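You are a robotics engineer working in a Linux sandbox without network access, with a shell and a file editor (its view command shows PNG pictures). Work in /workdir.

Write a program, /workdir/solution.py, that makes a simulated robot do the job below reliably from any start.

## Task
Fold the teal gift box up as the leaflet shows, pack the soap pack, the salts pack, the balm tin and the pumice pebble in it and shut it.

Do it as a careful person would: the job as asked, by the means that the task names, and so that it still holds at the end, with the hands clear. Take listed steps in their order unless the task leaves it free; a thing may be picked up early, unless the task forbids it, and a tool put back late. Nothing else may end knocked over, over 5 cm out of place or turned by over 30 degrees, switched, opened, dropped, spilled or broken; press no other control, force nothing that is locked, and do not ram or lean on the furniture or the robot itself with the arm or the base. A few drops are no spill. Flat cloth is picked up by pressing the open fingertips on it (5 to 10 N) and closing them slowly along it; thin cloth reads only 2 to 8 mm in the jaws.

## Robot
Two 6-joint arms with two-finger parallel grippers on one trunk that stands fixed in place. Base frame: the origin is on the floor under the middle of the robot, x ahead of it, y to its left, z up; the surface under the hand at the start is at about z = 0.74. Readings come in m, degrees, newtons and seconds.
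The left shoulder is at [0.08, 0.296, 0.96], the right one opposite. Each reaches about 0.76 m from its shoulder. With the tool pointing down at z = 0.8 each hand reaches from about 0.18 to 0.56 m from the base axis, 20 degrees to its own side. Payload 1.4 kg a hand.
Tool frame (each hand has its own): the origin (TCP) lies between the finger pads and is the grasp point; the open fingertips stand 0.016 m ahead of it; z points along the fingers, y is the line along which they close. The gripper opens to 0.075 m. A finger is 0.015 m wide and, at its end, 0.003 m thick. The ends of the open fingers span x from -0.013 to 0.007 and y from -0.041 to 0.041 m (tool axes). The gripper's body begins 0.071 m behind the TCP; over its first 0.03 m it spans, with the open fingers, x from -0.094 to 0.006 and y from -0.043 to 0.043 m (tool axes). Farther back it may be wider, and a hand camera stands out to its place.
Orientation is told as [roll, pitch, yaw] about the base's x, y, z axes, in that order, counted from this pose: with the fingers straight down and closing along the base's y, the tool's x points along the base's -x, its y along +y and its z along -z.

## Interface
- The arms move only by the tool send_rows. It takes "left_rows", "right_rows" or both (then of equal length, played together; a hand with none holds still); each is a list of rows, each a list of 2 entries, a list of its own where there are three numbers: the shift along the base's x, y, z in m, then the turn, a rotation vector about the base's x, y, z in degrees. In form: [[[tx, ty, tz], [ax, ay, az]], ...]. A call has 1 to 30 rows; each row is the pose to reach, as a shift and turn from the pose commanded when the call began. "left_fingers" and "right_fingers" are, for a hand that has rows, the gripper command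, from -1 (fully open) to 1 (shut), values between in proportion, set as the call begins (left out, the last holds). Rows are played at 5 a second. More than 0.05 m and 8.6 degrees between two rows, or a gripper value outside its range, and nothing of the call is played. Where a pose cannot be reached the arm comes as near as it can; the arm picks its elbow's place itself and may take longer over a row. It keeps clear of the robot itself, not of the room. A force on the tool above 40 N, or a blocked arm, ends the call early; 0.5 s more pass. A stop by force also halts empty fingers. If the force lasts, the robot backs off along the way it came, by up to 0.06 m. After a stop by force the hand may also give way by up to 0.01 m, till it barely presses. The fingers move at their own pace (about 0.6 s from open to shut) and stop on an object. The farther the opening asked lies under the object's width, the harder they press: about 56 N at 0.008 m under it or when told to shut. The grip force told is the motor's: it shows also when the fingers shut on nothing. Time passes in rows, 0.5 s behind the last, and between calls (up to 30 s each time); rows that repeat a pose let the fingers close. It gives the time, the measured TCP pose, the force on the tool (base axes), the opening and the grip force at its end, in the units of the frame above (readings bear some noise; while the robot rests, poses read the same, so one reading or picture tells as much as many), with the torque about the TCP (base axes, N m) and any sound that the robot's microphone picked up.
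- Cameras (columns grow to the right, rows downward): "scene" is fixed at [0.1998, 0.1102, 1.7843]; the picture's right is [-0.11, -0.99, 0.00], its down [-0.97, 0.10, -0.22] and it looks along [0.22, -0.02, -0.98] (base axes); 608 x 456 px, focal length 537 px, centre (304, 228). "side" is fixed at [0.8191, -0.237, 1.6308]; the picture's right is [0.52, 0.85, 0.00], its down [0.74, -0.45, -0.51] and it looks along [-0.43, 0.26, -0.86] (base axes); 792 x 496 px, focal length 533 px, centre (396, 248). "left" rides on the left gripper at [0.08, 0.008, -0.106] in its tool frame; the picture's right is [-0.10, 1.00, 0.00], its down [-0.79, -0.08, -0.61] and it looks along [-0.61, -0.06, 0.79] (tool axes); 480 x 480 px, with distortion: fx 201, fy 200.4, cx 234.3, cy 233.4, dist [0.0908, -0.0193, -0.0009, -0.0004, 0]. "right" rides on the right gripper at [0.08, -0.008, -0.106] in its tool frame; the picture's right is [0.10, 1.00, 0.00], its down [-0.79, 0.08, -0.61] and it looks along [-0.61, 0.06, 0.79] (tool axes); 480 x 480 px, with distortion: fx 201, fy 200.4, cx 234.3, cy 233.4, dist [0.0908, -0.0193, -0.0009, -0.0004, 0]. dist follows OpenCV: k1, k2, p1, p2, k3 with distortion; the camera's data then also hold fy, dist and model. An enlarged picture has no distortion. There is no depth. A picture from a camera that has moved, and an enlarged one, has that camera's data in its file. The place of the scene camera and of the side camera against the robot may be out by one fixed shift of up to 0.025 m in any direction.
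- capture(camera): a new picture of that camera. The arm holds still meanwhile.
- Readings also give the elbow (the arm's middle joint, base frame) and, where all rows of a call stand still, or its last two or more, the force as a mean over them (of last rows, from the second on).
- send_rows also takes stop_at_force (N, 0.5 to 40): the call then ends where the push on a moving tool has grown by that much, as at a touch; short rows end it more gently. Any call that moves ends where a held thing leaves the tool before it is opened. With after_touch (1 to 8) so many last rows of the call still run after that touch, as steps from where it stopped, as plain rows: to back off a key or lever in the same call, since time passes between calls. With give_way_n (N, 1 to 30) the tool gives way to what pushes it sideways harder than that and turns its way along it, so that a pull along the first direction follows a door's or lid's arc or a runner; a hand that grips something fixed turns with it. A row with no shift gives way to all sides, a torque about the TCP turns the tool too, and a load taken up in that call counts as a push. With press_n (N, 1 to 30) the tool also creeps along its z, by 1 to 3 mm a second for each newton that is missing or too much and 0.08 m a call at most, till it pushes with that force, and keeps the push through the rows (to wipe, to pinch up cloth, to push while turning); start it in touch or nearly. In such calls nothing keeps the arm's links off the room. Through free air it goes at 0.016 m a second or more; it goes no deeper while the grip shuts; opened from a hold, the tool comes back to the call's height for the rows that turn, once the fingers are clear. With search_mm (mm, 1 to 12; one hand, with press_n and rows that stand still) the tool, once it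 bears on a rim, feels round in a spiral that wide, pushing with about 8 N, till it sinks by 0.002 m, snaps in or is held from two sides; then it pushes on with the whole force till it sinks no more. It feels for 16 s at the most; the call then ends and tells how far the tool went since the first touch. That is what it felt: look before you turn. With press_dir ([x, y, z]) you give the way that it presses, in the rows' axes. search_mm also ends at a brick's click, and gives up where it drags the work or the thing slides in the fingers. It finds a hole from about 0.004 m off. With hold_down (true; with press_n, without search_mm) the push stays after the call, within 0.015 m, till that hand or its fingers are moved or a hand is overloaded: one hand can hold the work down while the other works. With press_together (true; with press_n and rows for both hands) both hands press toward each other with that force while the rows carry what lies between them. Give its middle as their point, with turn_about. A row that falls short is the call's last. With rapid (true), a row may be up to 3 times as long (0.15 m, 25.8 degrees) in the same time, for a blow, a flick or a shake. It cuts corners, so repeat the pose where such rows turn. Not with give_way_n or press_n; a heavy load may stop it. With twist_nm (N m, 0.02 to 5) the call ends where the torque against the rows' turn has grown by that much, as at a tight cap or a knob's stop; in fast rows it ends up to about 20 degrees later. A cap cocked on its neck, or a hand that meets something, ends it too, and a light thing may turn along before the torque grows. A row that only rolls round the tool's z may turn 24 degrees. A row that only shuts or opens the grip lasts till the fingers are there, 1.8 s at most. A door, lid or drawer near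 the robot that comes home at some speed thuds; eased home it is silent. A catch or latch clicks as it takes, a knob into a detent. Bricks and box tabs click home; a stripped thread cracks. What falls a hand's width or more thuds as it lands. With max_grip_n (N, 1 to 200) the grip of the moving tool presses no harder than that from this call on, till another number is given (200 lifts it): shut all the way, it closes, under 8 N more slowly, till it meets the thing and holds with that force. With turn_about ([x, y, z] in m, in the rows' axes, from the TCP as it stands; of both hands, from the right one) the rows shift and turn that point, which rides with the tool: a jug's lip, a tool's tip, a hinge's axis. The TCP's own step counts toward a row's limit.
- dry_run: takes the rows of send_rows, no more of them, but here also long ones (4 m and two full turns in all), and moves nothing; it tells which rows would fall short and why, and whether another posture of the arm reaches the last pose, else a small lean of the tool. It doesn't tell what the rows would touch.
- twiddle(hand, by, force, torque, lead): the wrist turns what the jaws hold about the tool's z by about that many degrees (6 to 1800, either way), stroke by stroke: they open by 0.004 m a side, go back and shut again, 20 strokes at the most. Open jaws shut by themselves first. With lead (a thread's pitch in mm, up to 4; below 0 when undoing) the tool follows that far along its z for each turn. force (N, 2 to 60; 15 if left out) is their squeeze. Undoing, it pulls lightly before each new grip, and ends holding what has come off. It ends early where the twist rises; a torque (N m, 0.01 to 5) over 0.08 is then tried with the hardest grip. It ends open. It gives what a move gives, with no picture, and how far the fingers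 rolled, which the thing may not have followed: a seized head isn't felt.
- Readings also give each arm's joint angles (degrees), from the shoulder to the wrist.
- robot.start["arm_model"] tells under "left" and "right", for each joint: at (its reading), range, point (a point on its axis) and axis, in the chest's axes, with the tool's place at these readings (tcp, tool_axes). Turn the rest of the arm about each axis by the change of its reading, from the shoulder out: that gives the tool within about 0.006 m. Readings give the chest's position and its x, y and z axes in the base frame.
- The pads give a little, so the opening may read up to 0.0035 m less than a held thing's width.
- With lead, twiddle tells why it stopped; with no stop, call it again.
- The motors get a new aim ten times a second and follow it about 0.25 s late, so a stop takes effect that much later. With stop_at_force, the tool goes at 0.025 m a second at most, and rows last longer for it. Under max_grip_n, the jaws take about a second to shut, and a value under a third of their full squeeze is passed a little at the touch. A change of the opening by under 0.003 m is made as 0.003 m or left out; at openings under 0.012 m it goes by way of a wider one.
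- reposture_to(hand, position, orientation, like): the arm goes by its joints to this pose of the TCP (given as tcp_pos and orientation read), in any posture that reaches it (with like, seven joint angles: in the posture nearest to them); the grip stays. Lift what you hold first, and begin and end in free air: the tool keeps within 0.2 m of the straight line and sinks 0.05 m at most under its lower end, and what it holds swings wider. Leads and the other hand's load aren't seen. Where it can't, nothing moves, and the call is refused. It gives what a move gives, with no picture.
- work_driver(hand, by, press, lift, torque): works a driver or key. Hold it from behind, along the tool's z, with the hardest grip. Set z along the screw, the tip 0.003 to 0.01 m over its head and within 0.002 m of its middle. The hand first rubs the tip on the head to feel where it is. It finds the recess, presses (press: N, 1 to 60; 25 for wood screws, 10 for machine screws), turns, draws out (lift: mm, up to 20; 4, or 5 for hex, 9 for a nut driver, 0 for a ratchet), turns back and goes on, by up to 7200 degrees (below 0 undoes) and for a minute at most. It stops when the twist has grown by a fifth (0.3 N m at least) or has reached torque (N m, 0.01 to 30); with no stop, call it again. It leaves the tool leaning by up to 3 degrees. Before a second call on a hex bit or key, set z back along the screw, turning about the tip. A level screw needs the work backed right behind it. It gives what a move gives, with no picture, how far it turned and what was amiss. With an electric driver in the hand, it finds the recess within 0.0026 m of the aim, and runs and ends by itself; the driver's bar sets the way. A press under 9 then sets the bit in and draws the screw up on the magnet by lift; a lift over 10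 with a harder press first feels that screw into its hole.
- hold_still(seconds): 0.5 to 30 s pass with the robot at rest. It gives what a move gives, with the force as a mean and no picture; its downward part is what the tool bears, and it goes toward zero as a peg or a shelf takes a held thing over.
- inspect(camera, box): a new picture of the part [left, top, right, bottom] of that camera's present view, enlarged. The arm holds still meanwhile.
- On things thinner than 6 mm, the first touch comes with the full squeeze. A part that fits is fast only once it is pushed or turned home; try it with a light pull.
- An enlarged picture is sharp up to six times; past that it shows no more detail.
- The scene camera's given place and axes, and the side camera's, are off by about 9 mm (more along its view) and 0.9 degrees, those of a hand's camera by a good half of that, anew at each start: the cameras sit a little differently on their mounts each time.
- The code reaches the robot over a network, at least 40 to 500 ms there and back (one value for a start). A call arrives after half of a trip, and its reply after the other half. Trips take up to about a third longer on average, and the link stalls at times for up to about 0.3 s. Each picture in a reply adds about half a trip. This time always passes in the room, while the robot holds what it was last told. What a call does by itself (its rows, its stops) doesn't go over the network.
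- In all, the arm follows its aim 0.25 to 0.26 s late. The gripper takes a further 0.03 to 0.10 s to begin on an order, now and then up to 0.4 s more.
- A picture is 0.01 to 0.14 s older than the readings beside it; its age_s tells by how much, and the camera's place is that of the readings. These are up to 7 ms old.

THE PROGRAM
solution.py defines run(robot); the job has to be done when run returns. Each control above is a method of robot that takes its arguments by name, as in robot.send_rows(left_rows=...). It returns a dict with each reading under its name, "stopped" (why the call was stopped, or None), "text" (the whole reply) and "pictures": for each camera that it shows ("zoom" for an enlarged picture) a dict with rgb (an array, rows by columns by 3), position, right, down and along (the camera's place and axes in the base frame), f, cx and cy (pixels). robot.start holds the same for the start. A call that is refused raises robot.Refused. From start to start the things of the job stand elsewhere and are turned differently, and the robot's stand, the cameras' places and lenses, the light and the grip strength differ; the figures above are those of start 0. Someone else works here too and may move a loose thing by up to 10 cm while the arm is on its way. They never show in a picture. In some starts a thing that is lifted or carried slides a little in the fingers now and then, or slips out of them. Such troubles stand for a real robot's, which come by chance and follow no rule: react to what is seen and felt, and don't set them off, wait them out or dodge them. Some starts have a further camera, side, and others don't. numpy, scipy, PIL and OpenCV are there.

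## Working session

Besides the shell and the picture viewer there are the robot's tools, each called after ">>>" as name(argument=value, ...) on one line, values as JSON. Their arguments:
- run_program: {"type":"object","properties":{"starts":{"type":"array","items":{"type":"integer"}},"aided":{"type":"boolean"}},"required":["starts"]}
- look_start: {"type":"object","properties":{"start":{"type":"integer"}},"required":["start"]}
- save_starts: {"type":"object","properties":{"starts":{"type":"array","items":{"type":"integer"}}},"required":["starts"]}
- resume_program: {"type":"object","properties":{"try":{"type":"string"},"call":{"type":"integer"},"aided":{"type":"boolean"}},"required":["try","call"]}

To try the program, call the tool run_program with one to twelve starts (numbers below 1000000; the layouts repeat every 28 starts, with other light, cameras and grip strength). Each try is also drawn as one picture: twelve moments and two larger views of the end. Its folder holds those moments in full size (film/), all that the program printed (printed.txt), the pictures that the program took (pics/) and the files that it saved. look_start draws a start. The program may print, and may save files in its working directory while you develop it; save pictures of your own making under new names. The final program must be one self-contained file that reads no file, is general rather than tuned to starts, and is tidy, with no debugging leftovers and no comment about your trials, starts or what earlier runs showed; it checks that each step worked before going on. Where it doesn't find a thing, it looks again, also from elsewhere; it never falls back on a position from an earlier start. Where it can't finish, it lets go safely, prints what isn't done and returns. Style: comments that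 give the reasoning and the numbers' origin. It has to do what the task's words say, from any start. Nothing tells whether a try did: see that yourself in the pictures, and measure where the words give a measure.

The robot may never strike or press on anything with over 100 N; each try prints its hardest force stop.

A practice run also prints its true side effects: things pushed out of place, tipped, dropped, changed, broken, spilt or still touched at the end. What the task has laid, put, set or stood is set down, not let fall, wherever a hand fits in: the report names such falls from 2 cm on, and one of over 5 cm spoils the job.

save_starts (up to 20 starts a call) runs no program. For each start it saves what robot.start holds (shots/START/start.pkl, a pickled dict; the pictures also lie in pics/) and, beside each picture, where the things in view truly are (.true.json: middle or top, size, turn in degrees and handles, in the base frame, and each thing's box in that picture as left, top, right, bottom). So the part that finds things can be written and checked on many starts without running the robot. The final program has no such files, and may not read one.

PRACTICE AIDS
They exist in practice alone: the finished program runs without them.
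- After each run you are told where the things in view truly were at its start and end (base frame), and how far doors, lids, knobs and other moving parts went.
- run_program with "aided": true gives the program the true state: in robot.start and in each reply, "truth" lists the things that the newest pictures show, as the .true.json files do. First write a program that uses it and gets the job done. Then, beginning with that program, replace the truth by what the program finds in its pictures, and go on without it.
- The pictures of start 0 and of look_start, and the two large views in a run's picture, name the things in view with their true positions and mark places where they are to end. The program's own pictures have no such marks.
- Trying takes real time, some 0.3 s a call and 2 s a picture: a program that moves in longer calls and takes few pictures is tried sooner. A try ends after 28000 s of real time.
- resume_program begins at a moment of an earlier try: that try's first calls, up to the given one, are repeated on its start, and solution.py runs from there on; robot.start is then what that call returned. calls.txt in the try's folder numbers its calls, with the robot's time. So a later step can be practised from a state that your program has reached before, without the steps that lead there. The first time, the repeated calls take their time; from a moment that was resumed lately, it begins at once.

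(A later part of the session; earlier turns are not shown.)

```bash
cd /workdir && sed -n 420,800p src/p3.py
```

```text
                return
        self.let_go(flap, rest + np.arange(-15, 16, 3))

    # -------------------------------------------------------------------------------------------- flaps

    def stances(self, name, box, leans):
        """The hand may lean well towards its camera; the other way, the fingers' sloping edges would meet the card."""
        spots = {"side": (0, -50, 50), "wing": (-20, 20), "wall": (0, -22, 22), "flap": (0, -40, 40)}[name[-4:]]
        choices = itertools.product(self.arms, spots, (1, -1), leans)
        return [Flap(box, name, *choice) for choice in choices]

    def inland(self, flap, outside=0.0):
        """How far a flap's crease, or a point outside it, lies from the table's near edge."""
        return flap.box.to_base(flap.crease + flap.out * outside)[0] - self.edge

    def plan_flap(self, name, box, way=(), failed=None):
        """The arm and stance that can rock farthest at a flap, leaning along the crease no more than needed.

        The hand must also be able to hold the flap with the box at each place along a way. After a stance has
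        failed, one that faces the other way is preferred.
        """
        obstacles = self.obstacles(box.pressed(), [name])
        plans = []
        for flap in self.stances(name, box, (0, 6, -6, 12, -12)):  # a pad that leans more catches the edge by a corner only
            arm = flap.arm

            def free(rock):
                width = flap.wide if rock < 0 else flap.length
                extreme = flap.by_faces(90 + rock) if rock > 0 else flap.straddle(rock, width, 0, 12, 10)
                return min(self.room(arm, flap.straddle(rock, width, 20, flap.INSIDE * (rock < 0)), width, obstacles),
                           arm.comfort([extreme])) > 2

            # To pry, the outer fingertip has to come down either on the table or, with the edge, well beyond it.
            inland, flat = self.inland(flap, flap.length), flap.angle < 33
            if flat and -9 < inland < 16 or self.inland(flap) < (8 if flat or not way else -60):
                continue
            room = min(self.room(arm, flap.straddle(0, flap.wide, 0, flap.INSIDE, above), flap.wide,
                                 obstacles) for above in (0, 35))
            if room < 2 or not free(-3):
                continue
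            if way and arm.comfort([raised(flap.by_faces(90, box=each), up) for each in way for up in (0, 45)]) < 3:
                continue
            flap.last = max(itertools.takewhile(free, (20, 30, 40, 45, 50, 55, 60)), default=0)
            if inland < 0:  # the outer finger can dip below the table's top
                flap.dip = min(itertools.takewhile(free, (-10, -15, -20)), default=0)
            extras = flap.last - flap.dip - 1.4 * abs(flap.lean) + min(room, 15)
            stretch = max(55 - arm.solve(flap.straddle(0, flap.wide))[2], 0)  # a straight arm doesn't land truly
            plans.append((min(flap.last, 40) + 0.3 * extras - stretch, flap))
        return max(plans, key=lambda plan: plan[0] - 7 * bool(failed and plan[1].sense == failed.sense), default=(0, None))

    def plan_fold(self, name, box, most):
        """The stance in which a hand that holds a flap by its faces can turn it farthest."""
        plans, obstacles = [], self.obstacles(box.pressed(), [name])
        for flap in self.stances(name, box, (0, 12, -12, 24, 36)):
            def free(rock):
                return self.room(flap.arm, flap.by_faces(90 + rock, rock / 5), CARD, obstacles) > 1

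            if self.inland(flap) > 0 and all(self.room(flap.arm, flap.straddle(0, OPEN, 0, 20, up), OPEN, obstacles) > 1
                                             for up in (0, 55)):
                flap.last = max(itertools.takewhile(free, np.linspace(0, most - 90, 13)[[0, 4, 7, 9, 10, 11, 12]]), default=0)
                plans.append((90 + flap.last - 0.05 * abs(flap.lean), flap))
        return max(plans, key=lambda plan: plan[0], default=(0, None))

    def bite(self, flap, press):
        """Pin the card beside a flap's crease with the inner tip, and close the outer pad on the flap's edge.

        A flat edge is only caught with the outer tip on the table. So the hand lands a little on that tip, and
        slowly rocks off it under a light squeeze, which draws it up to the edge just before it lifts.
        Gives the rock at which the hand then stands and the height at which it reads, or None if it has no hold.
        """
        arm = flap.arm
        first = flap.dip or min(flap.level + flap.angle / 2, -1.5)
        span = flap.length * cos(flap.angle - first)
        width = OPEN if flap.angle < 4 else flap.wide  # a longer lever for a crease that is still stiff
        inside = flap.INSIDE + width - flap.wide
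        if not self.go(arm, *landing(flap.straddle(first, width, press, inside)), width=width):
            return None
        landed = flap.inner_tip()
        sunk = np.clip(landed[2] - CARD, -8, 4)
        rocks = np.full(6, first) if flap.dip or flap.angle > 17 else np.linspace(first, first + 4, 12)
        if not self.go(arm, *[flap.straddle(rock, span + inside, press, inside) for rock in rocks], width=span + 2, squeeze=5):
            return None
        slid = (flap.inner_tip() - landed) @ flap.out
        tip(flap, "pinch %.1f slid %.0f" % (first, slid))  #D
        if not flap.dip and flap.angle < 4:  # a tip that stays put while the jaws close bears all the weight
            flap.level += np.interp(slid, (1, 4, 12, 18), (-1, 0, 0, 1))
        return (rocks[-1], sunk) if arm.width > span + 3 else None

    def stroke(self, flap, press):
        """Bend a flap up from the table: the hand rocks about its inner tip and takes the edge along by friction.

        The squeeze is the most that the inner tip's friction holds: if that tip slides, the edge is shaken off.
        Gives the angles at which the flap may now rest, by what the jaws felt.
        """
        arm, hold = flap.arm, self.bite(flap, press)
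        low, high = flap.angle - 12, flap.angle + 9
        if hold:
            first, sunk = hold
            span = flap.length * cos(flap.angle - first)
            # Past 15 degrees the crease has given and the inner tip slides into it. Only an edge that lies well up
            # the pad stays on through that, so a flap that is still flat gets a short stroke first.
            short = flap.angle - flap.dip < 4 and flap.name != "inner wall"  # which has two creases to bend
            swing = 21 if short else min(min(flap.last, 52) - first, 80 - flap.angle)
            lever, pull = min(arm.width - span, 28 if short else 18), 2.5 * (flap.angle < 4)
            self.go(arm, *[flap.straddle(first + rock, span + inside, press, inside, sunk, pull=pull * stuck)
                           for rock in [0, 0, 0, *np.linspace(0, swing, 1 + int(swing / (1.7 if short else 4)))]
                           for stuck in [np.interp(rock, (20, 32), (1, 0))]
                           for inside in [3 + (lever - 3) * stuck]], width=span - 12, squeeze=0.6 * press)
            tip(flap, "rock")  #D
            high = max(high + 3, 0.75 * swing * (arm.width > span - 9))
        if arm.load.any():  # unload before opening, or the hand would drop onto the table
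            self.go(arm, pressing(arm.goal, 3))
        self.go(arm, raised(arm.goal, 0), width=flap.wide, wait=1)
        self.go(arm, raised(arm.goal, 20))
        return np.arange(max(low, 0), high + 1, 3)

    def hover(self, flap):
        self.approach(flap.arm, lambda: flap.straddle(0, flap.wide, 0, 12, max(35, flap.length * sin(flap.angle) + 12)))

    def pry(self, flap):
        """Stroke a flap till it stands steeply enough for the jaws, which would only jam a flatter one.

        Under load the hand truly leans by a few degrees that no reading tells, and a pad that leans loses the
        thin edge. So each stroke that gains nothing is followed by one at another lean.
        """
        note("flap %s %s c%s f%s lean %d %d..%d" % (flap.name, flap.arm.name, flap.crease[:2], flap.facing[:2], flap.lean, flap.dip, flap.last))  #D
        self.hover(flap)
        tilts, place, highest = [0, 3.5, -3, 0, 6, 1.5], self.box.to_base(flap.crease), flap.angle
        while tilts and flap.angle < flap.steep and norm(self.box.to_base(flap.crease) - place) < 45:
            flap.vary(tilts[0])
            # A crease that has been bent well past its limit is soft, and one at the table's edge is held better.
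            angles = self.stroke(flap, 16 if flap.angle > 17 or flap.dip else 22)
            if not self.look(flap.arm, 5, [shapes(flap.name, angles)]):
                self.hover(flap)
            if flap.angle < highest + 2:
                del tilts[0]
            highest = max(highest, flap.angle)
        flap.vary(0)
        return flap.angle >= flap.steep

    def start_flap(self, name):
        flap = None
        for _ in range(5):
            if self.box[name] >= Flap.STEEP:
                return
            flap = self.suit(lambda box: self.plan_flap(name, box, failed=flap), 44 if flap else 51, name)
            self.park(self.motion.other(flap.arm))
            self.pry(flap)
        if self.box[name] < Flap.STEEP:
            raise GiveUp(f"the {name} does not come up from the table")

    def seize(self, flap):
        """Get a flap upright between the pads. They close loosely at first, so that they can still slide up it."""
        arm = flap.arm
        for _ in range(5):
            if not self.pry(flap):
                continue
            inside = (OPEN - flap.length * cos(flap.angle)) / 2
            low = flap.straddle(0, OPEN, inside=inside, above=2, pace=0.2)
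            self.sink(arm, raised(low, flap.length + 8), raised(low, 14), width=OPEN)
            self.go(arm, low)
            self.go(arm, flap.straddle(0, 14, inside=2, above=5, pace=0.15), width=14, wait=3)
            tip(flap, "up")  #D
            if self.clamp(arm, flap.by_faces(90, pace=0.2)):
                tip(flap, "grasp")  #D
                return
            tip(flap, "NO grasp")  #D
            flap.steep = min(flap.angle + 4, 32)
            self.let_go(flap, range(0, int(flap.steep), 3))
        raise GiveUp(f"the {flap.name} slips out of the jaws")

    def let_go(self, flap, angles=range(36, 64, 3), *moved):
        self.go(flap.arm, raised(flap.arm.pose, 0), width=OPEN, wait=1)
        self.go(flap.arm, raised(flap.by_faces(90), 45))
        ears = [shapes(name, range(-40, 5, 4)) for name in CREASES if PANELS[name].parent == flap.name]
        there = self.look(flap.arm, 8, [*moved, shapes(flap.name, angles), *ears])
        note("free B%s" % berr())  #D
        return there

    def fold_flap(self, name, most, least):
        """Fold a flap well past upright, so that it springs back to about there."""
        self.start_flap(name)
        for _ in range(3):
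            flap = self.suit(lambda box: self.plan_fold(name, box, most), most - 7, name)
            self.park(self.motion.other(flap.arm))
            self.seize(flap)
            # Past 135 degrees a side's ears meet the walls and must bend back, which takes some pressing.
            self.go(flap.arm, *[flap.by_faces(angle, np.interp(angle, (130, 145), (2, 12)) if "side" in name else 8, 0.15)
                                for angle in np.linspace(90, 90 + flap.last, 10)], wait=2)
            if most > 130:
                self.dwell()
            tip(flap, "over")  #D
            self.go(flap.arm, *[flap.by_faces(angle) for angle in np.linspace(90 + flap.last, 90, 5)])
            self.let_go(flap, (90 + flap.last) * np.linspace(0.42, 0.62, 11))
            if flap.angle > least:
                return flap
        raise GiveUp(f"the {name} does not stay up")

    def flatten(self, name, least):
        """Fold a flap nearly flat, farther than a hand can turn it: the inner tip pins the card just beyond the
        flap's reach, and the outer tip closes over it. That tip stays far from the crease, where it needs less
        force than the inner one's friction holds."""
        for narrow in (15, 12, 12, 12):  # which folds it to about 158 and 165 degrees
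            if self.box[name] < 54:
                self.fold_flap(name, 124, 54)
            flap = self.suit(lambda box: self.plan_flap(name, box), 48, name)
            arm, inside, top = flap.arm, flap.length + 2, min(flap.last, 40)
            self.park(self.motion.other(arm))
            self.hover(flap)
            start = flap.straddle(6, OPEN, 20, inside)
            self.sink(arm, raised(start, 60), raised(start, 40), width=OPEN)
            self.go(arm, *landing(start))
            for width, rocks in ((56, (18, 24, 30)), (44, (top,)), (26, (top,)), (narrow, (top, 3 * narrow - 10))):
                self.go(arm, *[flap.straddle(rock, width, 20, inside) for rock in rocks], width=width, squeeze=20, wait=2)
            tip(flap, "flat")  #D
            self.dwell()
            self.go(arm, raised(arm.goal, 0), raised(arm.goal, 65, 0.4))
            self.go(arm, arm.goal, width=OPEN)
            self.look(arm, 5, [shapes(name, range(30, 130, 3))])
            note("flattened B%s" % berr())  #D
            if flap.angle > least:
                return
        if flap.angle < least - 8:
            raise GiveUp(f"the {name} does not stay folded")

    # --------------------------------------------------------------------------------------------- ears

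    def plan_hold(self, arm, box, work, spots, rocks):
        """Where to press on the box, clear of the poses in which the other hand will work: (room, spot, axes)."""
        other = self.motion.other(arm)
        others = np.vstack([other.balls(q + other.wound(q, pose.load), 40) for pose in work for q in [other.solve(pose)]])
        others, obstacles, plans = others[others[:, 3] > 10], self.obstacles(box), []
        for spot, yaw, lean, rock in itertools.product(spots, range(0, 360, 30), (0, -12, 15, 28), rocks):
            axes = turn(EX * rock) @ turn(heading(yaw + 90) * lean) @ tool_axes(-EZ, heading(yaw))
            pose = box.pose(vec(*spot, CARD + 1), axes)
            room = min(self.room(arm, pressing(pose, 12), 0, obstacles, others), 25)
            if room > 0:
                room = min(room, arm.comfort([raised(pose, 60)]))
            plans.append((room - 0.05 * abs(lean), vec(*spot, CARD + 1), axes))
        return max(plans, key=lambda plan: plan[0])

    def hold(self, arm, work, spots, rocks=(0,), press=12):
        """Pin the box to the table with a hand's closed fingertips."""
        room, spot, axes = self.plan_hold(arm, self.box, work, spots, rocks)
        note("hold %s %s z%s x%s %.0f" % (arm.name, spot[:2], axes[:, 2], axes[:, 0], room), room < 5 or VERBOSE)  #D
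        self.pin(arm, lambda: self.box.pose(spot, axes), press)

    def ear_pose(self, box, name, angle, facing, lean, upright=True):
        """An ear between the pads, from above, with its side so far short of upright that it clears the floor."""
        panel = PANELS[name]
        up = PANELS[panel.parent].out
        held = box.copy({panel.parent: 88 if "far" in name else 85, name: angle})
        grip = panel.crease + up * 6 + panel.out * (37 + 7 * facing)  # the pads must not reach over the hinge
        pose = held.on(name, grip, turn(EZ * lean) @ tool_axes(-up, panel.out * facing))
        return pose if upright else pose._replace(p=box.on(name, grip, DOWN).p)

    def plan_ear(self, name, box, most):
        """The arm and grip with which the wrist can roll an ear farthest."""
        plans, obstacles = [], self.obstacles(box, [name]) - [0, 0, 0, 8]  # the fingers may brush the side
        nearer = self.left if "front" in name else self.right
        # The left hand, when it pins the box for a stiff ear, leaves the right one no room at the front.
        arms = [nearer] if "front" in name and box[name] < 15 else self.arms
        for arm, facing, lean in itertools.product(arms, (1, -1), (0, 15, -15, 30, -30)):
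            def free(angle, above=0):
                pose = self.ear_pose(box, name, angle, facing, lean, not above)
                return self.room(arm, raised(pose, above), CARD, obstacles) > 1 and arm.solve(pose)[2] > 38

            top = max(itertools.takewhile(free, np.linspace(box[name], most, 16) if free(box[name], 35) else []), default=0)
            plans.append((top + 3 * (arm is nearer) - abs(lean) / 3, (top, arm, facing, lean)))
        return max(plans, key=lambda plan: plan[0])

    def turn_ear(self, name, most):
        """Fold an ear in and over to the given angle, from which it springs back to a little over half of it."""
        reached, side = 0, PANELS[name].parent
        for _ in range(5):
            top, arm, *grip = self.suit(lambda box: self.plan_ear(name, box, most), min(reached + 90, most - 9), name)
            helper, first = self.motion.other(arm), self.box[name]
            note("ear %s %s %s top %.0f" % (name, arm.name, grip, top))  #D
            G["top"] = top  #D

            def poses(*ends):
                return [self.ear_pose(self.box, name, angle, *grip) for angle in np.linspace(*ends, 2 + int(np.ptp(ends) / 11))]

            def over(height, pace=0.7):
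                return raised(self.ear_pose(self.box, name, self.box[name], *grip, False), height, pace)

            stiff = first < 15  # till its crease has given, the ear would turn the whole box along
            if stiff:
                spots = itertools.product((-60, 0, 60), (115, 170) if helper is self.left else (-220, -275))
                self.hold(helper, poses(first, 40)[::2], spots)
            else:
                self.park(helper)
            self.approach(arm, lambda: over(35), 44)
            self.sink(arm, over(30), over(5))
            gripped = self.clamp(arm, poses(self.box[name], top)[0])
            where(arm, "grip")  #D
            if stiff and gripped:
                first = 40
                self.go(arm, *poses(self.box[name], first))
                self.park(helper)
            if gripped:
                self.go(arm, *poses(first, top), wait=2)
                if top > most - 14:
                    self.dwell()
                where(arm, "over")  #D
                self.go(arm, *poses(top, 0.6 * top + 5))
            self.go(arm, raised(arm.pose, 0), width=30, wait=1)
            self.go(arm, raised(arm.goal, 45))
            angles = top * np.linspace(0.35, 0.63, 12) if gripped else range(-32, 100, 4)
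            self.look(arm, 8, [shapes(name, angles), shapes(side, range(74, 96, 3))])
            note("ear B%s" % berr())  #D
            if self.box[name] > 0.55 * top - 12:
                reached = top
            if reached > most - 14:
                return
        raise GiveUp(f"the {name} does not stay folded in")

    # -------------------------------------------------------------------------------------------- front

    def pin(self, arm, aim, press):
        """Pin the box to the table with a hand's closed fingertips."""
        self.park(self.motion.other(arm))
        self.approach(arm, lambda: raised(aim(), 50), 0)
        arm.pin = pressing(aim(), press)
        self.go(arm, *landing(arm.pin))

    def plan_roll(self, box):
        front = Front(box)
        left = [front.lifted(0), front.lifted(60, 3), front.thumb(175, 60, OPEN, -45), front.thumb(93, 15, 10),
                front.ridge(84, 50, 30)]
        right = [front.brace(-20, -20, CARD, 0), front.brace(32, 62, CARD)]
        return min(self.left.comfort(left), self.right.comfort(right)), front

    def lift_front(self, front):
        """Break the front wall's crease by pulling on the inner wall, so that a fingertip gets under the wall."""
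        arm = front.flap.arm = self.left
        self.seize(front.flap)
        self.go(arm, *[front.lifted(angle, 4 if angle < 20 else 2) for angle in np.linspace(0, 54, 7)], wait=5)
        where(arm, "front up")  #D
        self.go(arm, front.lifted(44), front.lifted(30))
        self.go(arm, raised(arm.pose, 0), width=OPEN, wait=1)
        self.go(arm, arm.goal._replace(p=arm.goal.p - 45 * arm.goal.R[:, 2]),
                self.box.pose(vec(0, 135, 105), front.flap.axes(-20)), front.thumb(175, 60, OPEN, -45))
        rests = itertools.product(range(0, 50, 5), range(55, 100, 7))
        return self.look(arm, 5, [[{"front wall": a, "inner wall": b} for a, b in rests]])

    def gather_front(self, front):
        """The outer fingertip pushes the front wall upright. The inner one then hangs over the inner wall, and
        folds it down over the ears as the jaws close and the hand rocks upright, till all three are pinched."""
        arm, thumb = self.left, front.thumb
        self.approach(arm, lambda: thumb(175, 60, OPEN, -45))
        where(arm, "rest")  #D
        self.go(arm, *[thumb(y, z, OPEN, -45, push)
                       for y, z, push in ((175, 10, 0), (135, 10, 0), (118, 24, 3), (107, 31, 5), (90, 33, 6))], wait=1)
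        self.go(arm, thumb(90, 33, 50, -45, 6), width=50, wait=1)
        self.go(arm, thumb(90, 33, 30, -42, 6, 2), width=30, wait=1)
        where(arm, "B2")  #D
        self.go(arm, thumb(90, 33, 30, -20, 5, 5), thumb(90, 31, 30, 0, 4, 6), thumb(90, 22, 30, 0, 3, 8), wait=1)
        self.go(arm, thumb(90, 15, 17, 0, 1, 7), width=17, wait=2)
        self.go(arm, thumb(88, 15, 10, 0, 0, 6), width=0, squeeze=50, wait=5)
        where(arm, "D")  #D
        return 2 * CARD < arm.width < 4 * CARD

    def latch_front(self, front):
        """The pinched roll leans inward, with its tabs above the slots. The right hand takes over, one tip against
        the inner wall and the other pinning the floor, and the left one presses the ridge down."""
        arm, helper = self.left, self.right
        arm.pin = pressing(arm.pose, 8)
        self.go(arm, arm.pin)
        wall = self.box.from_base(arm.pose.p)[1]
        self.release(helper)
        self.go(helper, raised(helper.goal, 20))
        self.go(helper, front.brace(32, wall - 50, 14), front.brace(32, wall - 22, 10, push=2), width=front.BRACE, wait=2)
        foot = self.box.from_base(helper.pose.p - helper.pose.R[:, 1] * front.BRACE / 2)[1]
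        helper.pin = front.brace(32, foot, CARD, push=3, press=14)
        self.go(helper, front.brace(32, foot, -3, push=2.5), front.brace(32, foot, CARD, push=3, press=7), helper.pin, wait=1)
        where(helper, "stop")  #D
        wall = self.box.from_base(arm.pose.p)[1]
        self.release(arm)
        self.go(arm, raised(arm.goal, 60, 0.4), front.ridge(wall, 78))
        self.go(arm, front.ridge(wall - 2, 72), width=0, wait=3)
```

```bash
cd /workdir && sed -n 800,1170p src/p3.py
```

```text
        self.go(arm, front.ridge(wall - 2, 72), width=0, wait=3)
        self.go(arm, *landing(front.ridge(wall - 2, 54, 8)))
        for press in (15, 22, 27, 32, 37):  # the tabs click at about 20 N, and are fully home at 35
            on = self.go(arm, front.ridge(wall - 3, 51, press), wait=2)
            where(arm, "press %d" % press)  #D
            if not on or arm.pose.p[2] < TABLE + 25:
                break
        self.go(arm, front.ridge(wall - 3, 53, 8))
        self.release(helper)
        self.go(helper, front.brace(32, foot - 50, 25))
        self.release(arm)
        self.go(arm, raised(arm.goal, 30))

    def roll_front(self):
        """Raise the front wall, and roll the inner wall over the ears till its tabs click into the floor's slots."""
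        creases = "front wall", "wall top", "inner wall"
        for attempt in range(6):
            front, clicks = self.suit(self.plan_roll, 5, "front wall"), self.motion.clicks
            self.pin(self.right, lambda: front.brace(-20, -20, CARD, 0), 22)
            if self.box["front wall"] < 20 and not (self.lift_front(front) and self.box["front wall"] >= 20):
                continue
            if self.gather_front(front):
                self.latch_front(front)
            else:
                self.release(self.left)
                self.go(self.left, self.left.goal, width=OPEN, wait=1)
            self.stand_clear()
            rests = [(90, 90, 90), *itertools.product(range(30, 70, 6), (5, 35), range(60, 100, 8))]
            self.look(None, 10, [[dict(zip(creases, angles)) for angles in rests]])
            note("rolled B%s" % berr())  #D
            if self.box["front wall"] > 78 and (self.motion.clicks > clicks or attempt > 0):
                self.sight.fix([*creases, *(end + part for end in ("far", "near") for part in (" side", " front ear"))])
                return
        raise GiveUp("the inner wall's tabs do not go into their slots")

    # ---------------------------------------------------------------------------------------------- lid

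    def lift_lid(self, top, rock):
        """Swing back wall and lid up as one by the lid flap, while the left hand pins the box, and lower them again:
        the wall can't stay up before the lid is shut."""
        def way(box):
            return [flap.by_faces(90 + (rock - top) * part, box=box.copy({"back wall": top * part, "lid": 0}))
                    for part in np.linspace(0, 1, 12)]

        def plan(box):
            work = way(box)[::-5]
            return min(self.right.comfort(work), self.plan_hold(self.left, box, work, spots, rocks)[0]), work

        self.start_flap("lid flap")
        flap = Flap(self.box, "lid flap", self.right, 0, 1, 28)  # only a leaning wrist gets that high
        spots, rocks = list(itertools.product((-30, 0, 30), (-20, 0))), (0, -15, -30)
        self.hold(self.left, self.suit(plan, 2, "lid"), spots, rocks)
        self.seize(flap)
        self.go(self.right, *way(self.box), wait=5)
        where(self.right, "lifted"); snap((0, -100, 80), 500)  #D
        self.go(self.right, *way(self.box)[::-1], wait=2)
        self.let_go(flap, range(10, 64, 3), shapes("back wall", range(0, 40, 2)))

    def twist_wing(self):
        """Start the far wing, whose short edge a stroke of the stretched arm often loses. With the lid floating and
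        the box pinned, the jaws can take its end by the faces instead, and roll."""
        arm, lid, wide = self.right, Lid(self.box), 44
        obstacles, others = self.obstacles(self.box, ["lid"]), self.left.present_balls()
        work = lid.under(119, -325, 45, wide), lid.under(119, -315, 8, wide), lid.wing(lid.SLANT, 0), lid.wing(lid.SLANT, 66)
        note("twist %s" % [round(self.room(arm, pose, wide, obstacles, others)) for pose in work])  #D
        if not self.left.pin or min(self.room(arm, pose, wide, obstacles, others) for pose in work) < 0:
            return
        self.approach(arm, lambda: lid.under(119, -325, 45, wide), wide)
        self.sink(arm, lid.under(119, -320, 30, wide), lid.under(119, -315, 10, wide))
        self.go(arm, lid.under(119, -310, 0, wide), lid.under(119, -283, 0, wide))
        where(arm, "scoop")  #D
        self.go(arm, *[lid.wing(wall, 0, wide) for wall in np.linspace(14, lid.SLANT, 4)])
        self.go(arm, lid.wing(lid.SLANT, 0, 14), width=14, wait=2)
        if self.clamp(arm, lid.wing(lid.SLANT, 0)):
            where(arm, "wing held")  #D
            self.go(arm, *[lid.wing(lid.SLANT, angle) for angle in range(11, 67, 11)], wait=3)
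            where(arm, "twisted"); snap((100, -260, 110), 300)  #D
        self.go(arm, lid.wing(lid.SLANT, 33))
        self.go(arm, *[lid.wing(wall, 33, 24) for wall in np.linspace(lid.SLANT, 8, 4)], width=24)
        self.go(arm, lid.wing(5, 33, 24, -25), raised(lid.wing(5, 33, 24, -35), 30))
        self.look(arm, 5, [shapes("back wall", range(0, 30, 2)), shapes("far wing", range(0, 46, 3))])
        note("after twist B%s" % berr())  #D

    def fold_wings(self):
        self.twist_wing()
        self.release(self.left)
        for end in ("far", "near"):
            self.flatten(end + " wing", 87)

    def plan_shut(self, box):
        """The box must also stand clear of the things before they are packed, for they'd shift if it were carried."""
        lid = Lid(box)
        right = [lid.ramp(8), lid.ramp(60), lid.ramp(90), lid.touch(90, 28, 150), lid.touch(90, 90, 90, 8)]
        left = [lid.wall(0), lid.wall(50), lid.horn(60, 8), lid.horn(30)]
        return min(self.right.comfort(right), self.left.comfort(left), self.berth(box) / 2 - 10), lid

    def raise_lid(self, lid):
        """While the left hand holds the box, the right one slips under the lid's end and lifts it past upright."""
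        arm, helper = self.right, self.left
        self.park(arm)
        self.approach(helper, lambda: lid.wall(45), 36)
        self.sink(helper, lid.wall(35), lid.wall(5))
        self.go(helper, lid.wall(0), width=0, squeeze=30, wait=3)
        helper.pin = pressing(lid.wall(0), 5)
        where(helper, "pinched")  #D
        self.approach(arm, lambda: lid.under(0, -345, 55), 0)
        self.sink(arm, lid.under(0, -335, 35), lid.under(0, -335, 10))
        self.go(arm, lid.under(0, -328), lid.under(0, -300), wait=1)
        where(arm, "under")  #D
        self.go(arm, *map(lid.ramp, range(13, 91, 7)))
        where(arm, "up")  #D
        self.go(arm, *[lid.touch(90, angle, 150) for angle in (7, 14, 21, 28, 28, 12)])
        where(arm, "broken")  #D
        self.release(helper)
        self.go(helper, lid.wall(45))
        self.lay_horn(lid)
        self.go(arm, *[lid.touch(96, angle, 85) for angle in range(11, 60, 6)])

    def lay_horn(self, lid):
        """The left fingers press on the front wall, so that the box doesn't slide away under the right hand's push."""
        self.sink(self.left, raised(lid.horn(60), 40), raised(lid.horn(60), 18), width=0)
        self.left.pin = lid.horn(60, 8)
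        self.go(self.left, *landing(self.left.pin), wait=1)
        where(self.left, "horn")  #D

    def straighten_back(self, lid):
        """Under a lid that has sprung open, the back wall is pushed upright first, or the wings would meet the ears."""
        def crease(wall, behind=0.0, above=-8.0):
            pose = lid.touch(wall, angle, 0)
            return pose._replace(p=pose.p + self.box.axes @ vec(0, -behind, above))

        angle = self.box["lid"]
        self.approach(self.left, lambda: raised(lid.horn(60), 50), 0)
        self.lay_horn(lid)
        self.approach(self.right, lambda: crease(self.box["back wall"], 45, 30), 0)
        self.go(self.right, crease(self.box["back wall"], 20), crease(100), lid.touch(100, angle, 15), lid.touch(98, angle + 5, 85))
        where(self.right, "straight")  #D

    def tuck_flap(self, lid):
        """With the lid ajar, the left fingers lever its flap in past the front wall, and the right hand presses till
        the flap's edge slides down their back. If it doesn't, the lid is let up again, so as not to bend the flap."""
        arm, helper = self.right, self.left
        self.go(arm, lid.touch(96, 59, 85), lid.touch(96, 64, 85), wait=1)
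        where(arm, "ajar")  #D
        self.go(helper, lid.horn(45, 7), lid.horn(30, 5))
        for rock, angle, press in ((22, 72, 2), (16, 78, 5), (13, 78, 8), (12, 78, 11), (11, 78, 15)):
            helper.pin = lid.horn(rock, 3)
            self.motion.move({arm: [lid.touch(94, angle, 85, press)], helper: [helper.pin]}, wait=2)
            where(arm, "flap %d" % press)  #D
            if arm.pose.p[2] < lid.point(90, 79, 85)[2]:
                helper.pin = None
                self.go(helper, lid.horn(25), raised(lid.horn(30, back=20), 3, 0.2), lid.horn(35, back=60))
                return True
        where(helper, "STUCK"); snap((0, 50, 50), 300)  #D
        self.go(arm, lid.touch(96, 64, 85), lid.touch(96, 53, 85))
        self.release(helper)
        self.go(helper, lid.horn(50))
        self.lay_horn(lid)
        return False

    def shut(self):
        """Shut the lid. What keeps it down is its flap, which springs against the front wall's inside."""
        arm, lid = self.right, Lid(self.box)
        for _ in range(3):
            if self.box["back wall"] + self.box["lid"] < 70:
                self.raise_lid(lid)
            else:
                self.straighten_back(lid)
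            if any(self.tuck_flap(lid) for _ in range(2)):
                self.go(arm, lid.touch(100, 82, 90, 6), wait=2)
                self.park(self.left)
                where(arm, "home")  #D
                self.dwell()
            self.stand_clear()
            self.dwell()
            where(arm, "end"); snap((0, 0, 50), 400); log(G["an"])  #D
            if self.sight.sees_lid_down():
                note("shut %.2f" % self.sight.matched)  #D
                return
            note("NOT shut %.2f" % self.sight.matched)  #D
            self.box["back wall"] = self.box["lid"] = 45  # about where they spring back to
            rests = itertools.product(range(5, 90, 7), range(0, 80, 7))
            self.look(None, 10, [[{"back wall": a, "lid": b} for a, b in rests], shapes("lid flap", range(30, 100, 6))])
        raise GiveUp("the lid does not stay shut")

    # ------------------------------------------------------------------------------------------ packing

    def grip(self, place, yaw, lean, rock=0.0):
        """A thing between the pads, with the fingertips 5 mm above what it lies on, or the lower one if they rock."""
        axes = turn(EZ * yaw) @ turn(EX * rock) @ turn(EY * lean) @ tool_axes(-EZ, EX)
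        return Pose(place + EZ * (12 + 30 * abs(sin(rock))) + axes @ vec(4, 0, 7), axes)

    def opening(self, name, thing):
        """In the box, the jaws have less room."""
        return THINGS[name][1] + 15 if self.margin(name, thing) > -30 else OPEN

    def margin(self, name, thing):
        """By how much a thing keeps within its own quarter of the floor, and clear of the lid's wings and flap."""
        length, width = THINGS[name]
        yaw = 0 if length == width else thing.yaw - self.box.numbers[2]
        half = np.abs(turn(EZ * yaw)[:2, :2]) @ (length, width) / 2
        middle = self.box.from_base(thing.place)[:2] * np.sign(SPOTS[name])
        return min(*(middle - half + 1), *((89, 72) - middle - half))

    def plan_pack(self, name):
        """Which arm takes a thing across its width, how, and which way round it sets it down: (merit, plan).

        To reach far, the hand leans along the thing. It may also rock across it and stand askew a little, as
        the thing lines up with the closing pads.
        """
        plans, thing, spot = [], self.things[name], self.box.to_base(vec(*SPOTS[name], CARD))
        obstacles, card = self.obstacles(self.box, [name]), self.obstacles(self.box, THINGS)
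        ways = list(itertools.product(*((range(0, 360, 30), (0,), (0,)) if name == "balm tin" else
                                        ((0, 180), (0, 18, -18), (0, 10, -10)))))
        for arm, lean in itertools.product(self.arms, (0, 15, 30, 42)):
            def room(pose, width, balls, enough):
                spare = min(self.room(arm, pose, width, balls) + 5, arm.comfort([raised(pose, 75)]), enough)
                return spare - 0.3 * max(50 - arm.solve(pose)[2], 0)  # a straight arm doesn't land truly

            here, take, rock = max((room(self.grip(thing.place, yaw, lean, rock), self.opening(name, thing), obstacles, 8)
                                    - abs(skew) / 5 - abs(rock) / 5, yaw, rock)
                                   for way, skew, rock in ways for yaw in [thing.yaw + way + skew])
            there, put = max((room(self.grip(spot, yaw, lean), THINGS[name][1] + 10, card, 3), yaw)
                             for yaw in self.box.numbers[2] + vec(0, 180))
            plans.append((here + there - 0.1 * lean - 0.002 * norm(thing.place - arm.base), (arm, lean, take, rock, put)))
        return max(plans, key=lambda plan: plan[0])

    def pick(self, name, thing):
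        """Take a thing, after finding it again from above: it may have been moved. Gives the plan, or None."""
        arm, lean, yaw, rock, put = self.plan_pack(name)[1]
        note("pick %s lean %d skew %.0f rock %d" % (arm.name, lean, (yaw - thing.yaw + 90) % 180 - 90, rock))  #D
        self.travel(arm, raised(self.grip(thing.place, yaw, lean, rock), 80))
        view = self.sight.take(arm.name)
        arm.trim()
        self.sight.update([view])
        found = likeliest(self.sightings(view, thing.place[:2], (130, 130)), self.expected)
        near = [each for each in found.values() if norm(each.place - thing.place) < 22]
        keep([view], self); seen({name: near[0]} if near else {})  #D
        self.expected.pop(name, None)
        if not near:  # the scene camera's word will do, if it still sees the thing there
            self.survey()
            near = [each for each in self.things.values() if norm(each.place - thing.place) < 6]
            if not near:
                return None
            self.travel(arm, raised(self.grip(thing.place, yaw, lean, rock), 70))
        if name != "balm tin":
            yaw += (near[0].yaw - thing.yaw + 90) % 180 - 90
        pose = self.grip(vec(*near[0].place[:2], thing.place[2]), yaw, lean, rock)
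        self.sink(arm, raised(pose, 55), raised(pose, 30), width=self.opening(name, thing))
        self.go(arm, raised(pose, 24, 0.1), raised(pose, 0, 0.2), wait=1)
        if arm.pose.p[2] < pose.p[2] + 10:  # else a finger stands on something
            self.go(arm, pose, width=0, squeeze=GENTLE, wait=6)
        where(arm, "took")  #D
        return arm, lean, put

    def pack(self, name):
        """Move a thing to its spot in the box, as low as what lies between allows. False if it didn't get there."""
        def held():
            return arm.width > THING_HEIGHT - 6 and arm.squeeze > GENTLE / 3

        def spot(aside=0.0):
            return self.grip(self.box.to_base(vec(*SPOTS[name], CARD) * vec(1 + aside, 1, 1)), yaw, lean)

        plan = self.pick(name, self.things[name])
        if plan is None:
            return False
        arm, lean, yaw = plan
        obstacles, start, poses = self.obstacles(self.box, [name]), arm.goal, []
        for part in np.linspace(0, 1, 16):  # the wrist turns the way round that its joints can go
            axes = arm.chain(arm.solve(start) * (1 - part) + arm.solve(spot()) * part)[0].R
            place = start.p + (spot().p - start.p) * part
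            near = obstacles[norm(obstacles[:, :2] - place[:2]) < 85]
            top = max((near[:, 2] + near[:, 3]).max(initial=0), TABLE)
            poses.append(Pose(vec(*place[:2], top + 18), self.grip(place, atan2(axes[1, 0], axes[0, 0]), lean).R))
        done = False
        if held() and self.go(arm, *poses, wait=1) and held() and self.look(None, 2):
            where(arm, "brought")  #D
            for aside in (0, 0.2, 0.4):  # a thing that has slid in the jaws may come down on its neighbour
                self.sink(arm, raised(spot(aside), 52, 0.3), raised(spot(aside), 30))
                self.go(arm, raised(spot(aside), 24, 0.1), raised(spot(aside), -2, 0.12), wait=1)
                done = held() and arm.pose.p[2] < spot().p[2] + 14
                where(arm, "put")  #D
                if done or not held():
                    break
        if held() and not done:  # back to where it lay
            self.travel(arm, raised(start, 40), None)
            self.go(arm, raised(start, -2, 0.15), wait=1)
        self.go(arm, raised(arm.pose, 0), width=min(max(arm.width, THINGS[name][1]) + 10, OPEN), wait=2)
        self.go(arm, raised(arm.goal, 30, 0.3), raised(arm.goal, 60))
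        if done:
            self.expected[name] = spot().p
        return done

    def look_around(self):
        """Look for the missing things with the hands' cameras, and failing that, under the lid."""
        known = len(self.things)
        for arm in self.arms:
            for x, y in ((270, 480), (420, 340), (400, 130)):
                self.travel(arm, Pose(vec(x, y * arm.side, 920), DOWN))
                sightings = self.sightings(self.sight.take(arm.name), arm.pose.p[:2], (260, 240))
                self.things = likeliest([*self.things.items(), *sightings], self.expected)
            self.park(arm)
        note("looked around"); seen(self.things)  #D
        if len(self.things) == known and self.box.origin[1] < 130 and not self.laid:
            self.carry(self.box.numbers[:3] + vec(0, 45, 0))
            self.survey()

    def pack_all(self):
        """Set each thing down in the box, and again if it then lies in the way of another or of the lid."""
        tries, carries = dict.fromkeys(THINGS, 0), 0
        for _ in range(16):
            self.survey()
            packed = self.laid - {name for name, thing in self.things.items()
                                  if self.margin(name, thing) < -min(1 + 2 * tries[name], 8)}
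            if len(packed) == len(THINGS):
                return
            if not set(self.things) - packed or len(self.things) < len(THINGS) and not any(tries.values()) and not carries:
                self.look_around()
            if carries < 3 and self.plan_shut(self.box)[0] < (-8 if packed else 6):
                carries += 1
                self.suit(self.plan_shut, 8, "lid")
                continue
            merits = {name: self.plan_pack(name)[0] for name in self.things if name not in packed}
            name = max((name for name in merits if merits[name] > -45), default=None,  # the others are out of reach
                       key=lambda name: merits[name] + 30 * (self.things[name].place[2] > TABLE) - 8 * tries[name])
            if name:
                note("pack %s %.0f" % (name, merits[name]))  #D
                tries[name] += 1
                self.laid.discard(name)
                if self.pack(name):
                    self.laid.add(name)
                    G.setdefault("packed", set()).add(name)  #D
        raise GiveUp("not packed: " + ", ".join(sorted(set(THINGS) - packed)))

    # ---------------------------------------------------------------------------------------- all of it

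    def steps(self):
        """The leaflet's steps. Each crease is folded to the angle from which it springs back to where it is wanted:
        sides and ears to upright, the wings a little past it so that they clear the sides, and the lid flap short
        of it so that it grips."""
        ends = "far", "near"
        return [("find the blank and the things", lambda: (self.find_blank(), self.survey())),
                *[(f"fold the {end} side up", lambda end=end: self.fold_flap(end + " side", 148, 80))
                  for end in ends[::-1]],  # the wrist swings low over the far side as it folds the near one
                ("turn the front ears in", lambda: [self.turn_ear(end + " front ear", 146) for end in ends]),
                ("turn the back ears in", lambda: [self.turn_ear(end + " back ear", 157) for end in ends]),
                ("crease the inner wall", lambda: self.fold_flap("inner wall", 150, 72)),
                ("roll the front wall into its slots", self.roll_front),
                ("fold the back wall up", lambda: self.lift_lid(88, 0)),
                ("fold the lid's wings", self.fold_wings),
                ("fold the lid flap", lambda: self.fold_flap("lid flap", 120, 54)),
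                ("pack the four things", self.pack_all),
                ("shut the lid", self.shut)]


def run(robot):
    job = Job(robot)
    steps = job.steps()
    try:
        while steps:
            steps[0][1]()
            del steps[0]
        print("The box is folded, packed and shut.")
    except (GiveUp, robot.Refused) as trouble:
        print(f"Stopped: {trouble}. Not done: {'; '.join(words for words, _ in steps)}.")
        with contextlib.suppress(GiveUp, robot.Refused):
            job.stand_clear()
```

```bash
cd /workdir && cat src/p1.py
```

```text
"""Fold the teal gift box, pack the four things in it and shut it.

Units are mm, degrees and newtons (torques in N m); they are changed only where the robot is spoken to.
The box frame lies on the table under the middle of the box's floor: X points to the side that is farther
from the robot, Y to the front wall, Z up.
"""
import contextlib
import itertools
from collections import namedtuple

import cv2
import numpy as np
from scipy.optimize import least_squares
from scipy.spatial.transform import Rotation

TABLE = 740.0
CARD = 3.0  # thickness of the blank
OPEN = 75.0  # widest opening of the jaws
TIP = np.array([0, 0, 16.0])  # poses here are those of the fingertips, which stand this far ahead of the TCP
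EX, EY, EZ = np.eye(3)
DOWN = np.diag([-1.0, 1, -1])  # tool axes at roll = pitch = yaw = 0


class GiveUp(Exception):
    """The job can't be carried on."""


# ---------------------------------------------------------------------------------------------- geometry

def vec(*values):
    return np.array(values, float)


def sin(angle):
    return np.sin(np.radians(angle))


def cos(angle):
    return np.cos(np.radians(angle))


def atan2(y, x):
    return np.degrees(np.arctan2(y, x))


def norm(v):
    return np.linalg.norm(v, axis=-1)


def unit(v):
    return v / (norm(v)[..., None] + 1e-12)


def cross(a, b):
    return a[..., [1, 2, 0]] * b[..., [2, 0, 1]] - a[..., [2, 0, 1]] * b[..., [1, 2, 0]]


def heading(angle):
    return vec(cos(angle), sin(angle), 0)


def turn(rotvec):
    return cv2.Rodrigues(np.radians(rotvec))[0]


def turn_of(matrix):
    return Rotation.from_matrix(matrix).as_rotvec(degrees=True)


def tool_axes(z, x):
    """Orientation with the fingers along z and the camera's side towards x."""
    z = unit(z)
    x = unit(x - z * (z @ x))
    return np.column_stack([x, cross(z, x), z])


# A waypoint: fingertips, tool axes, force and torque to exert, and speed as a part of the longest row.
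Pose = namedtuple("Pose", "p R load pace", defaults=(np.zeros(6), 0.7))


# -------------------------------------------------------------------------------------------------- arms

def ball_row(a, b, radii, count):
    return np.column_stack([np.linspace(a, b, count), np.linspace(*np.broadcast_to(radii, 2), count)])


def gap(a, b):
    """Least distance between two sets of balls (rows of x, y, z, radius)."""
    return (norm(a[:, None, :3] - b[None, :, :3]) - a[:, None, 3] - b[None, :, 3]).min()


# The hand as balls in tool axes, measured in pictures of it: motor, camera stalk, camera and slide rail.
PALM = np.vstack([ball_row([-44, 0, -190], [-44, 0, -115], 33, 4), ball_row([-20, 0, -140], [65, 0, -135], 8, 6),
                  [[86, 0, -133, 25]]] + [ball_row([x, -34, -92], [x, 34, -92], 13, 4) for x in (-6, -44, -82)])
# A finger is a triangular plate with a flat pad at y = 0; its edge on the camera's side is straight.
FINGER = np.vstack([ball_row([2, 1, -3], [1, 4, -26], (3, 5), 5), ball_row([-4, 1, -3], [-19, 4, -26], (3, 5), 5),
                    ball_row([-1, 6, -34], [-8, 15, -70], (7, 15), 4),
                    ball_row([-22, 6, -34], [-42, 15, -70], (7, 15), 4), [[-75, 15, -77, 13]]])
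HAND_ABOVE_TIPS = np.vstack([PALM, FINGER, FINGER])[:, 2] < -50
# Middle and half size of the crossbar that carries the arms.
CROSSBAR, CROSSBAR_REACH = vec(0, 0, 855), vec(150, 420, 38)


def hand_balls(pose, width):
    finger = FINGER + [0, width / 2, 0, 0]
    balls = np.vstack([PALM, finger, finger * [1, -1, 1, 1]])
    balls[:, :3] = balls[:, :3] @ pose.R.T + pose.p
    return balls


class Arm:
    """Kinematics and state of one arm. Joints: swing, shoulder, elbow, wrist pitch, wrist lean, roll."""

    # Sizes and ranges from robot.start["arm_model"]. The elbow is kept from stretching fully, where the
    # robot's own solver could flip it.
    UPPER, FORE, LINK, CRANK = 264.0, 252.3, 74.0, 13.76
    WRIST = vec(-44, 0, -182.3)
    LOW, HIGH = vec(-145, -87, 20, -87, -80, -117), vec(145, 117, 174, 87, 80, 117)
    # The joints act as springs (N m per radian) and stick within a band of their aim (degrees).
    STIFFNESS = vec(80, 80, 80, 10, 10, 10)
    STICKING = vec(0.42, 1.5, 0.8, 1.0, 0.85, 0.8)
    DROOP = vec(0, 0.2, 0.1, 0, 0, 0)
    # The robot keeps these balls round palm and camera off its body; dry_run tells where it begins to refuse.
    GUARD = np.array([[-41.0, 0, -75, 85], [85, 0, -127, 32]])

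    def __init__(self, name, reply):
        self.name = name
        self.side = 1 if name == "left" else -1
        self.mount = vec(*reply["chest position"]) * 1000 + vec(60, 300 * self.side, 0)
        # True joint angles less the read ones, and what the arm's flexing adds; both kept up by the hand camera.
        self.offset, self.shift = np.zeros(6), np.zeros(3)
        self.pin = None  # the pose in which this arm holds the box down, if it does
        self.read(reply)
        self.restart()

    def read(self, reply):
        axes = Rotation.from_euler("xyz", reply[self.name + "_orientation"], degrees=True).as_matrix() @ DOWN
        self.joints = self.solve(Pose(vec(*reply[self.name + "_tcp_pos"]) * 1000 + self.shift + axes @ TIP, axes))
        self.width, self.squeeze = reply[self.name + "_gripper_width"] * 1000, reply[self.name + "_gripper_force"]

    def restart(self):
        """Take the measured pose as the commanded one, as the robot does with both arms after a stop."""
        self.command = self.aim = self.joints
        self.sense = np.zeros(6)
        self.load = np.zeros(6)
        self.doubt = 1.0

    def trim(self, part=None):
        """At rest in free air, what the arm misses its aim by is an error in the reckoned command: all of it after
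        a stop or a slow descent, and else in part, as the joints stick unevenly."""
        if self.slack(self.aim) > 3 and self.aim[2] > 35:  # not where the robot may have fallen short of the command
            miss, self.doubt = (self.joints - self.aim) * (part or self.doubt), max(self.doubt / 2, 0.3)
            self.command, self.aim = self.command + miss, self.aim + miss

    @property
    def base(self):
        return self.mount + self.shift

    @property
    def pose(self):
        return self.chain(self.joints + self.offset)[0]

    @property
    def goal(self):
        return self.chain(self.aim + self.offset)[0]._replace(load=self.load)

    def chain(self, q):
        """The tool's pose, and each joint's axis with a point on it."""
        out, across = heading(q[0]), heading(q[0] + 90)
        points = [self.base, self.base + 20 * out]
        for length, pitch in ((self.UPPER, q[1]), (self.FORE, q[1] + q[2] - self.CRANK), (self.LINK, q[1:4].sum())):
            along = out * sin(pitch) + EZ * cos(pitch)
            points.append(points[-1] + length * along)
        x = cross(across, along)
        z = along * cos(q[4]) + across * sin(q[4])
        axes = tool_axes(z, x * cos(q[5]) + cross(z, x) * sin(q[5]))
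        pose = Pose(points[-1] - axes @ self.WRIST, axes)
        return pose, np.array([EZ, across, across, across, -x, z]), np.array(points + points[-1:])

    def solve(self, pose):
        """Joint angles for a pose; out of reach, the elbow's angle falls below its range."""
        wrist = pose.p + pose.R @ self.WRIST - self.base
        swing = atan2(wrist[1], wrist[0])
        out, z = heading(swing), pose.R[:, 2]
        pitch = atan2(z @ out, z[2]) % 360
        u = vec(wrist @ out - 20, wrist[2]) - self.LINK * vec(sin(pitch), cos(pitch))
        c = (u @ u - self.UPPER ** 2 - self.FORE ** 2) / (2 * self.UPPER * self.FORE)
        bend = np.degrees(np.arccos(np.clip(c, -1, cos(4))))
        shoulder = atan2(*u) - atan2(self.FORE * sin(bend), self.UPPER + self.FORE * cos(bend))
        x = out * cos(pitch) - EZ * sin(pitch)
        return vec(swing, shoulder, bend + self.CRANK, pitch - shoulder - bend - self.CRANK,
                   np.degrees(np.arcsin(z @ heading(swing + 90))), atan2(cross(x, pose.R[:, 0]) @ z, x @ pose.R[:, 0]))

    def slack(self, q):
        return min((q - self.LOW).min(), (self.HIGH - q).min())

    def balls(self, q, width):
        """Upper arm (the first five), forearm, wrist and hand."""
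        pose, axes, points = self.chain(q)
        fore, back = turn(axes[1] * self.CRANK) @ unit(points[3] - points[2]), axes[4]
        return np.vstack([ball_row(points[1], points[2], 42, 5), ball_row(points[3] - 245 * fore, points[3], 37, 7),
                          ball_row(points[3] + 30 * back, points[4] + 40 * back, 32, 3),
                          [[*(points[4] + 70 * back), 38]], hand_balls(pose, width)])

    def present_balls(self):
        return self.balls(self.joints + self.offset, self.width)

    def clearance(self, q, width, obstacles=None):
        """Room left to the crossbar that carries the arms, and to some balls."""
        balls, pose = self.balls(q, width), self.chain(q)[0]
        guarded = np.vstack([balls[5:], np.column_stack([self.GUARD[:, :3] @ pose.R.T + pose.p, self.GUARD[:, 3]])])
        outside = np.maximum(np.abs(guarded[:, :3] - self.shift - CROSSBAR) - CROSSBAR_REACH, 0)
        room = (norm(outside) - guarded[:, 3]).min()
        return room if obstacles is None else min(room, gap(balls, obstacles) - 5)

    def comfort(self, poses, width=OPEN, obstacles=None):
        """Degrees of joint travel or mm of room, whichever is less, to spare over some poses."""
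        qs = [self.solve(pose) for pose in poses]
        spare = min(self.slack(q - self.offset) for q in qs)
        short = max((norm(self.chain(q)[0].p - pose.p) for q, pose in zip(qs, poses) if q[2] < self.LOW[2]), default=0)
        if spare < short:
            return spare - short
        return min(spare, *(self.clearance(q - self.offset + self.wound(q, pose.load), width, obstacles) - 10
                            for q, pose in zip(qs, poses)))

    def wound(self, q, load):
        """How far the joints' springs must be wound up for the tool to exert a load."""
        pose, axes, points = self.chain(q)
        return np.degrees((cross(axes, pose.p - points) @ load[:3] / 1000 + axes @ load[3:]) / self.STIFFNESS)

    def order(self, q, load):
        """The joint command that brings the true joints to q and makes the tool exert the load there."""
        aim = q - self.offset
        self.sense = np.clip(self.sense + (aim - self.aim) / 0.2, -1, 1)  # friction turns over within 0.4 degrees
        self.aim, self.load = aim, load
        command = aim + self.STICKING * self.sense - self.DROOP + self.wound(q, load)
        return np.clip(command, self.LOW - [0, 0, 3, 0, 0, 0], self.HIGH)


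class Motion:
    """Turns waypoints into rows."""

    ROW_MM, ROW_DEGREES = 46.0, 8.2  # a little under the limits of send_rows
    ROW_NEWTONS = 10.0

    def __init__(self, robot):
        self.robot = robot
        self.left, self.right = self.arms = [Arm(name, robot.start) for name in ("left", "right")]
        self.clicks = 0  # heard so far

    def other(self, arm):
        return self.right if arm is self.left else self.left

    def rows_between(self, a, b):
        return max(norm(b.p - a.p) / self.ROW_MM, norm(turn_of(b.R @ a.R.T)) / self.ROW_DEGREES,
                   norm(b.load - a.load) / self.ROW_NEWTONS)

    def move(self, paths, **options):
        """Straight lines through each arm's waypoints, the arms in step. False if the call was cut short."""
        last = {arm: arm.goal for arm in paths}
        tracks = {arm: [] for arm in paths}
        for i in range(max(map(len, paths.values()))):
            goals = {arm: path[min(i, len(path) - 1)] for arm, path in paths.items()}
            count = int(max(self.rows_between(last[arm], b) / b.pace for arm, b in goals.items())) + 1
            for arm, b in goals.items():
                a = last[arm]
                swing = turn_of(b.R @ a.R.T)
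                for part in np.arange(1, count + 1) / count:
                    q = arm.solve(Pose(a.p + (b.p - a.p) * part, turn(swing * part) @ a.R))
                    tracks[arm].append((q, a.load + (b.load - a.load) * part))
            last = goals
        return self.play(tracks, **options)

    def play(self, tracks, width=None, squeeze=200, wait=0):
        """Run through lists of (true joint angles, load). The jaws start for the width as the call begins."""
        commands = {arm: [arm.command] for arm in tracks}
        for i in range(max(map(len, tracks.values())) + wait):
            orders = {arm: arm.order(*track[min(i, len(track) - 1)]) for arm, track in tracks.items()}
            count = 1 + int(max(self.rows_between(arm.chain(commands[arm][-1])[0], arm.chain(q)[0])
                                for arm, q in orders.items()))
            for arm, q in orders.items():
                commands[arm] += list(np.linspace(commands[arm][-1], q, count + 1)[1:])
        for first in range(1, max(map(len, commands.values())), 30):
            call = {}
            for arm, qs in commands.items():
                a = arm.chain(arm.command)[0]
                poses = [arm.chain(q)[0] for q in qs[first:first + 30]]
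                call[arm.name + "_rows"] = [[((b.p - a.p - (b.R - a.R) @ TIP) / 1000).tolist(),
                                             turn_of(b.R @ a.R.T).tolist()] for b in poses]
                if width is not None and first == 1:
                    call[arm.name + "_fingers"] = float(np.clip(1 - 2 * width / OPEN, -1, 1))
                    call["max_grip_n"] = squeeze
            reply = self.robot.send_rows(**call)
            self.clicks += reply["text"].count("click")
            cut = False
            for arm in self.arms:
                arm.read(reply)
                if arm in tracks:
                    arm.command = commands[arm][first:first + 30][-1]
                if reply["stopped"] or arm.name + " hand out of reach" in reply["text"]:
                    arm.restart()
                    cut = True
            if cut:
                return False
        track_log(tracks)  #D
        return True
```

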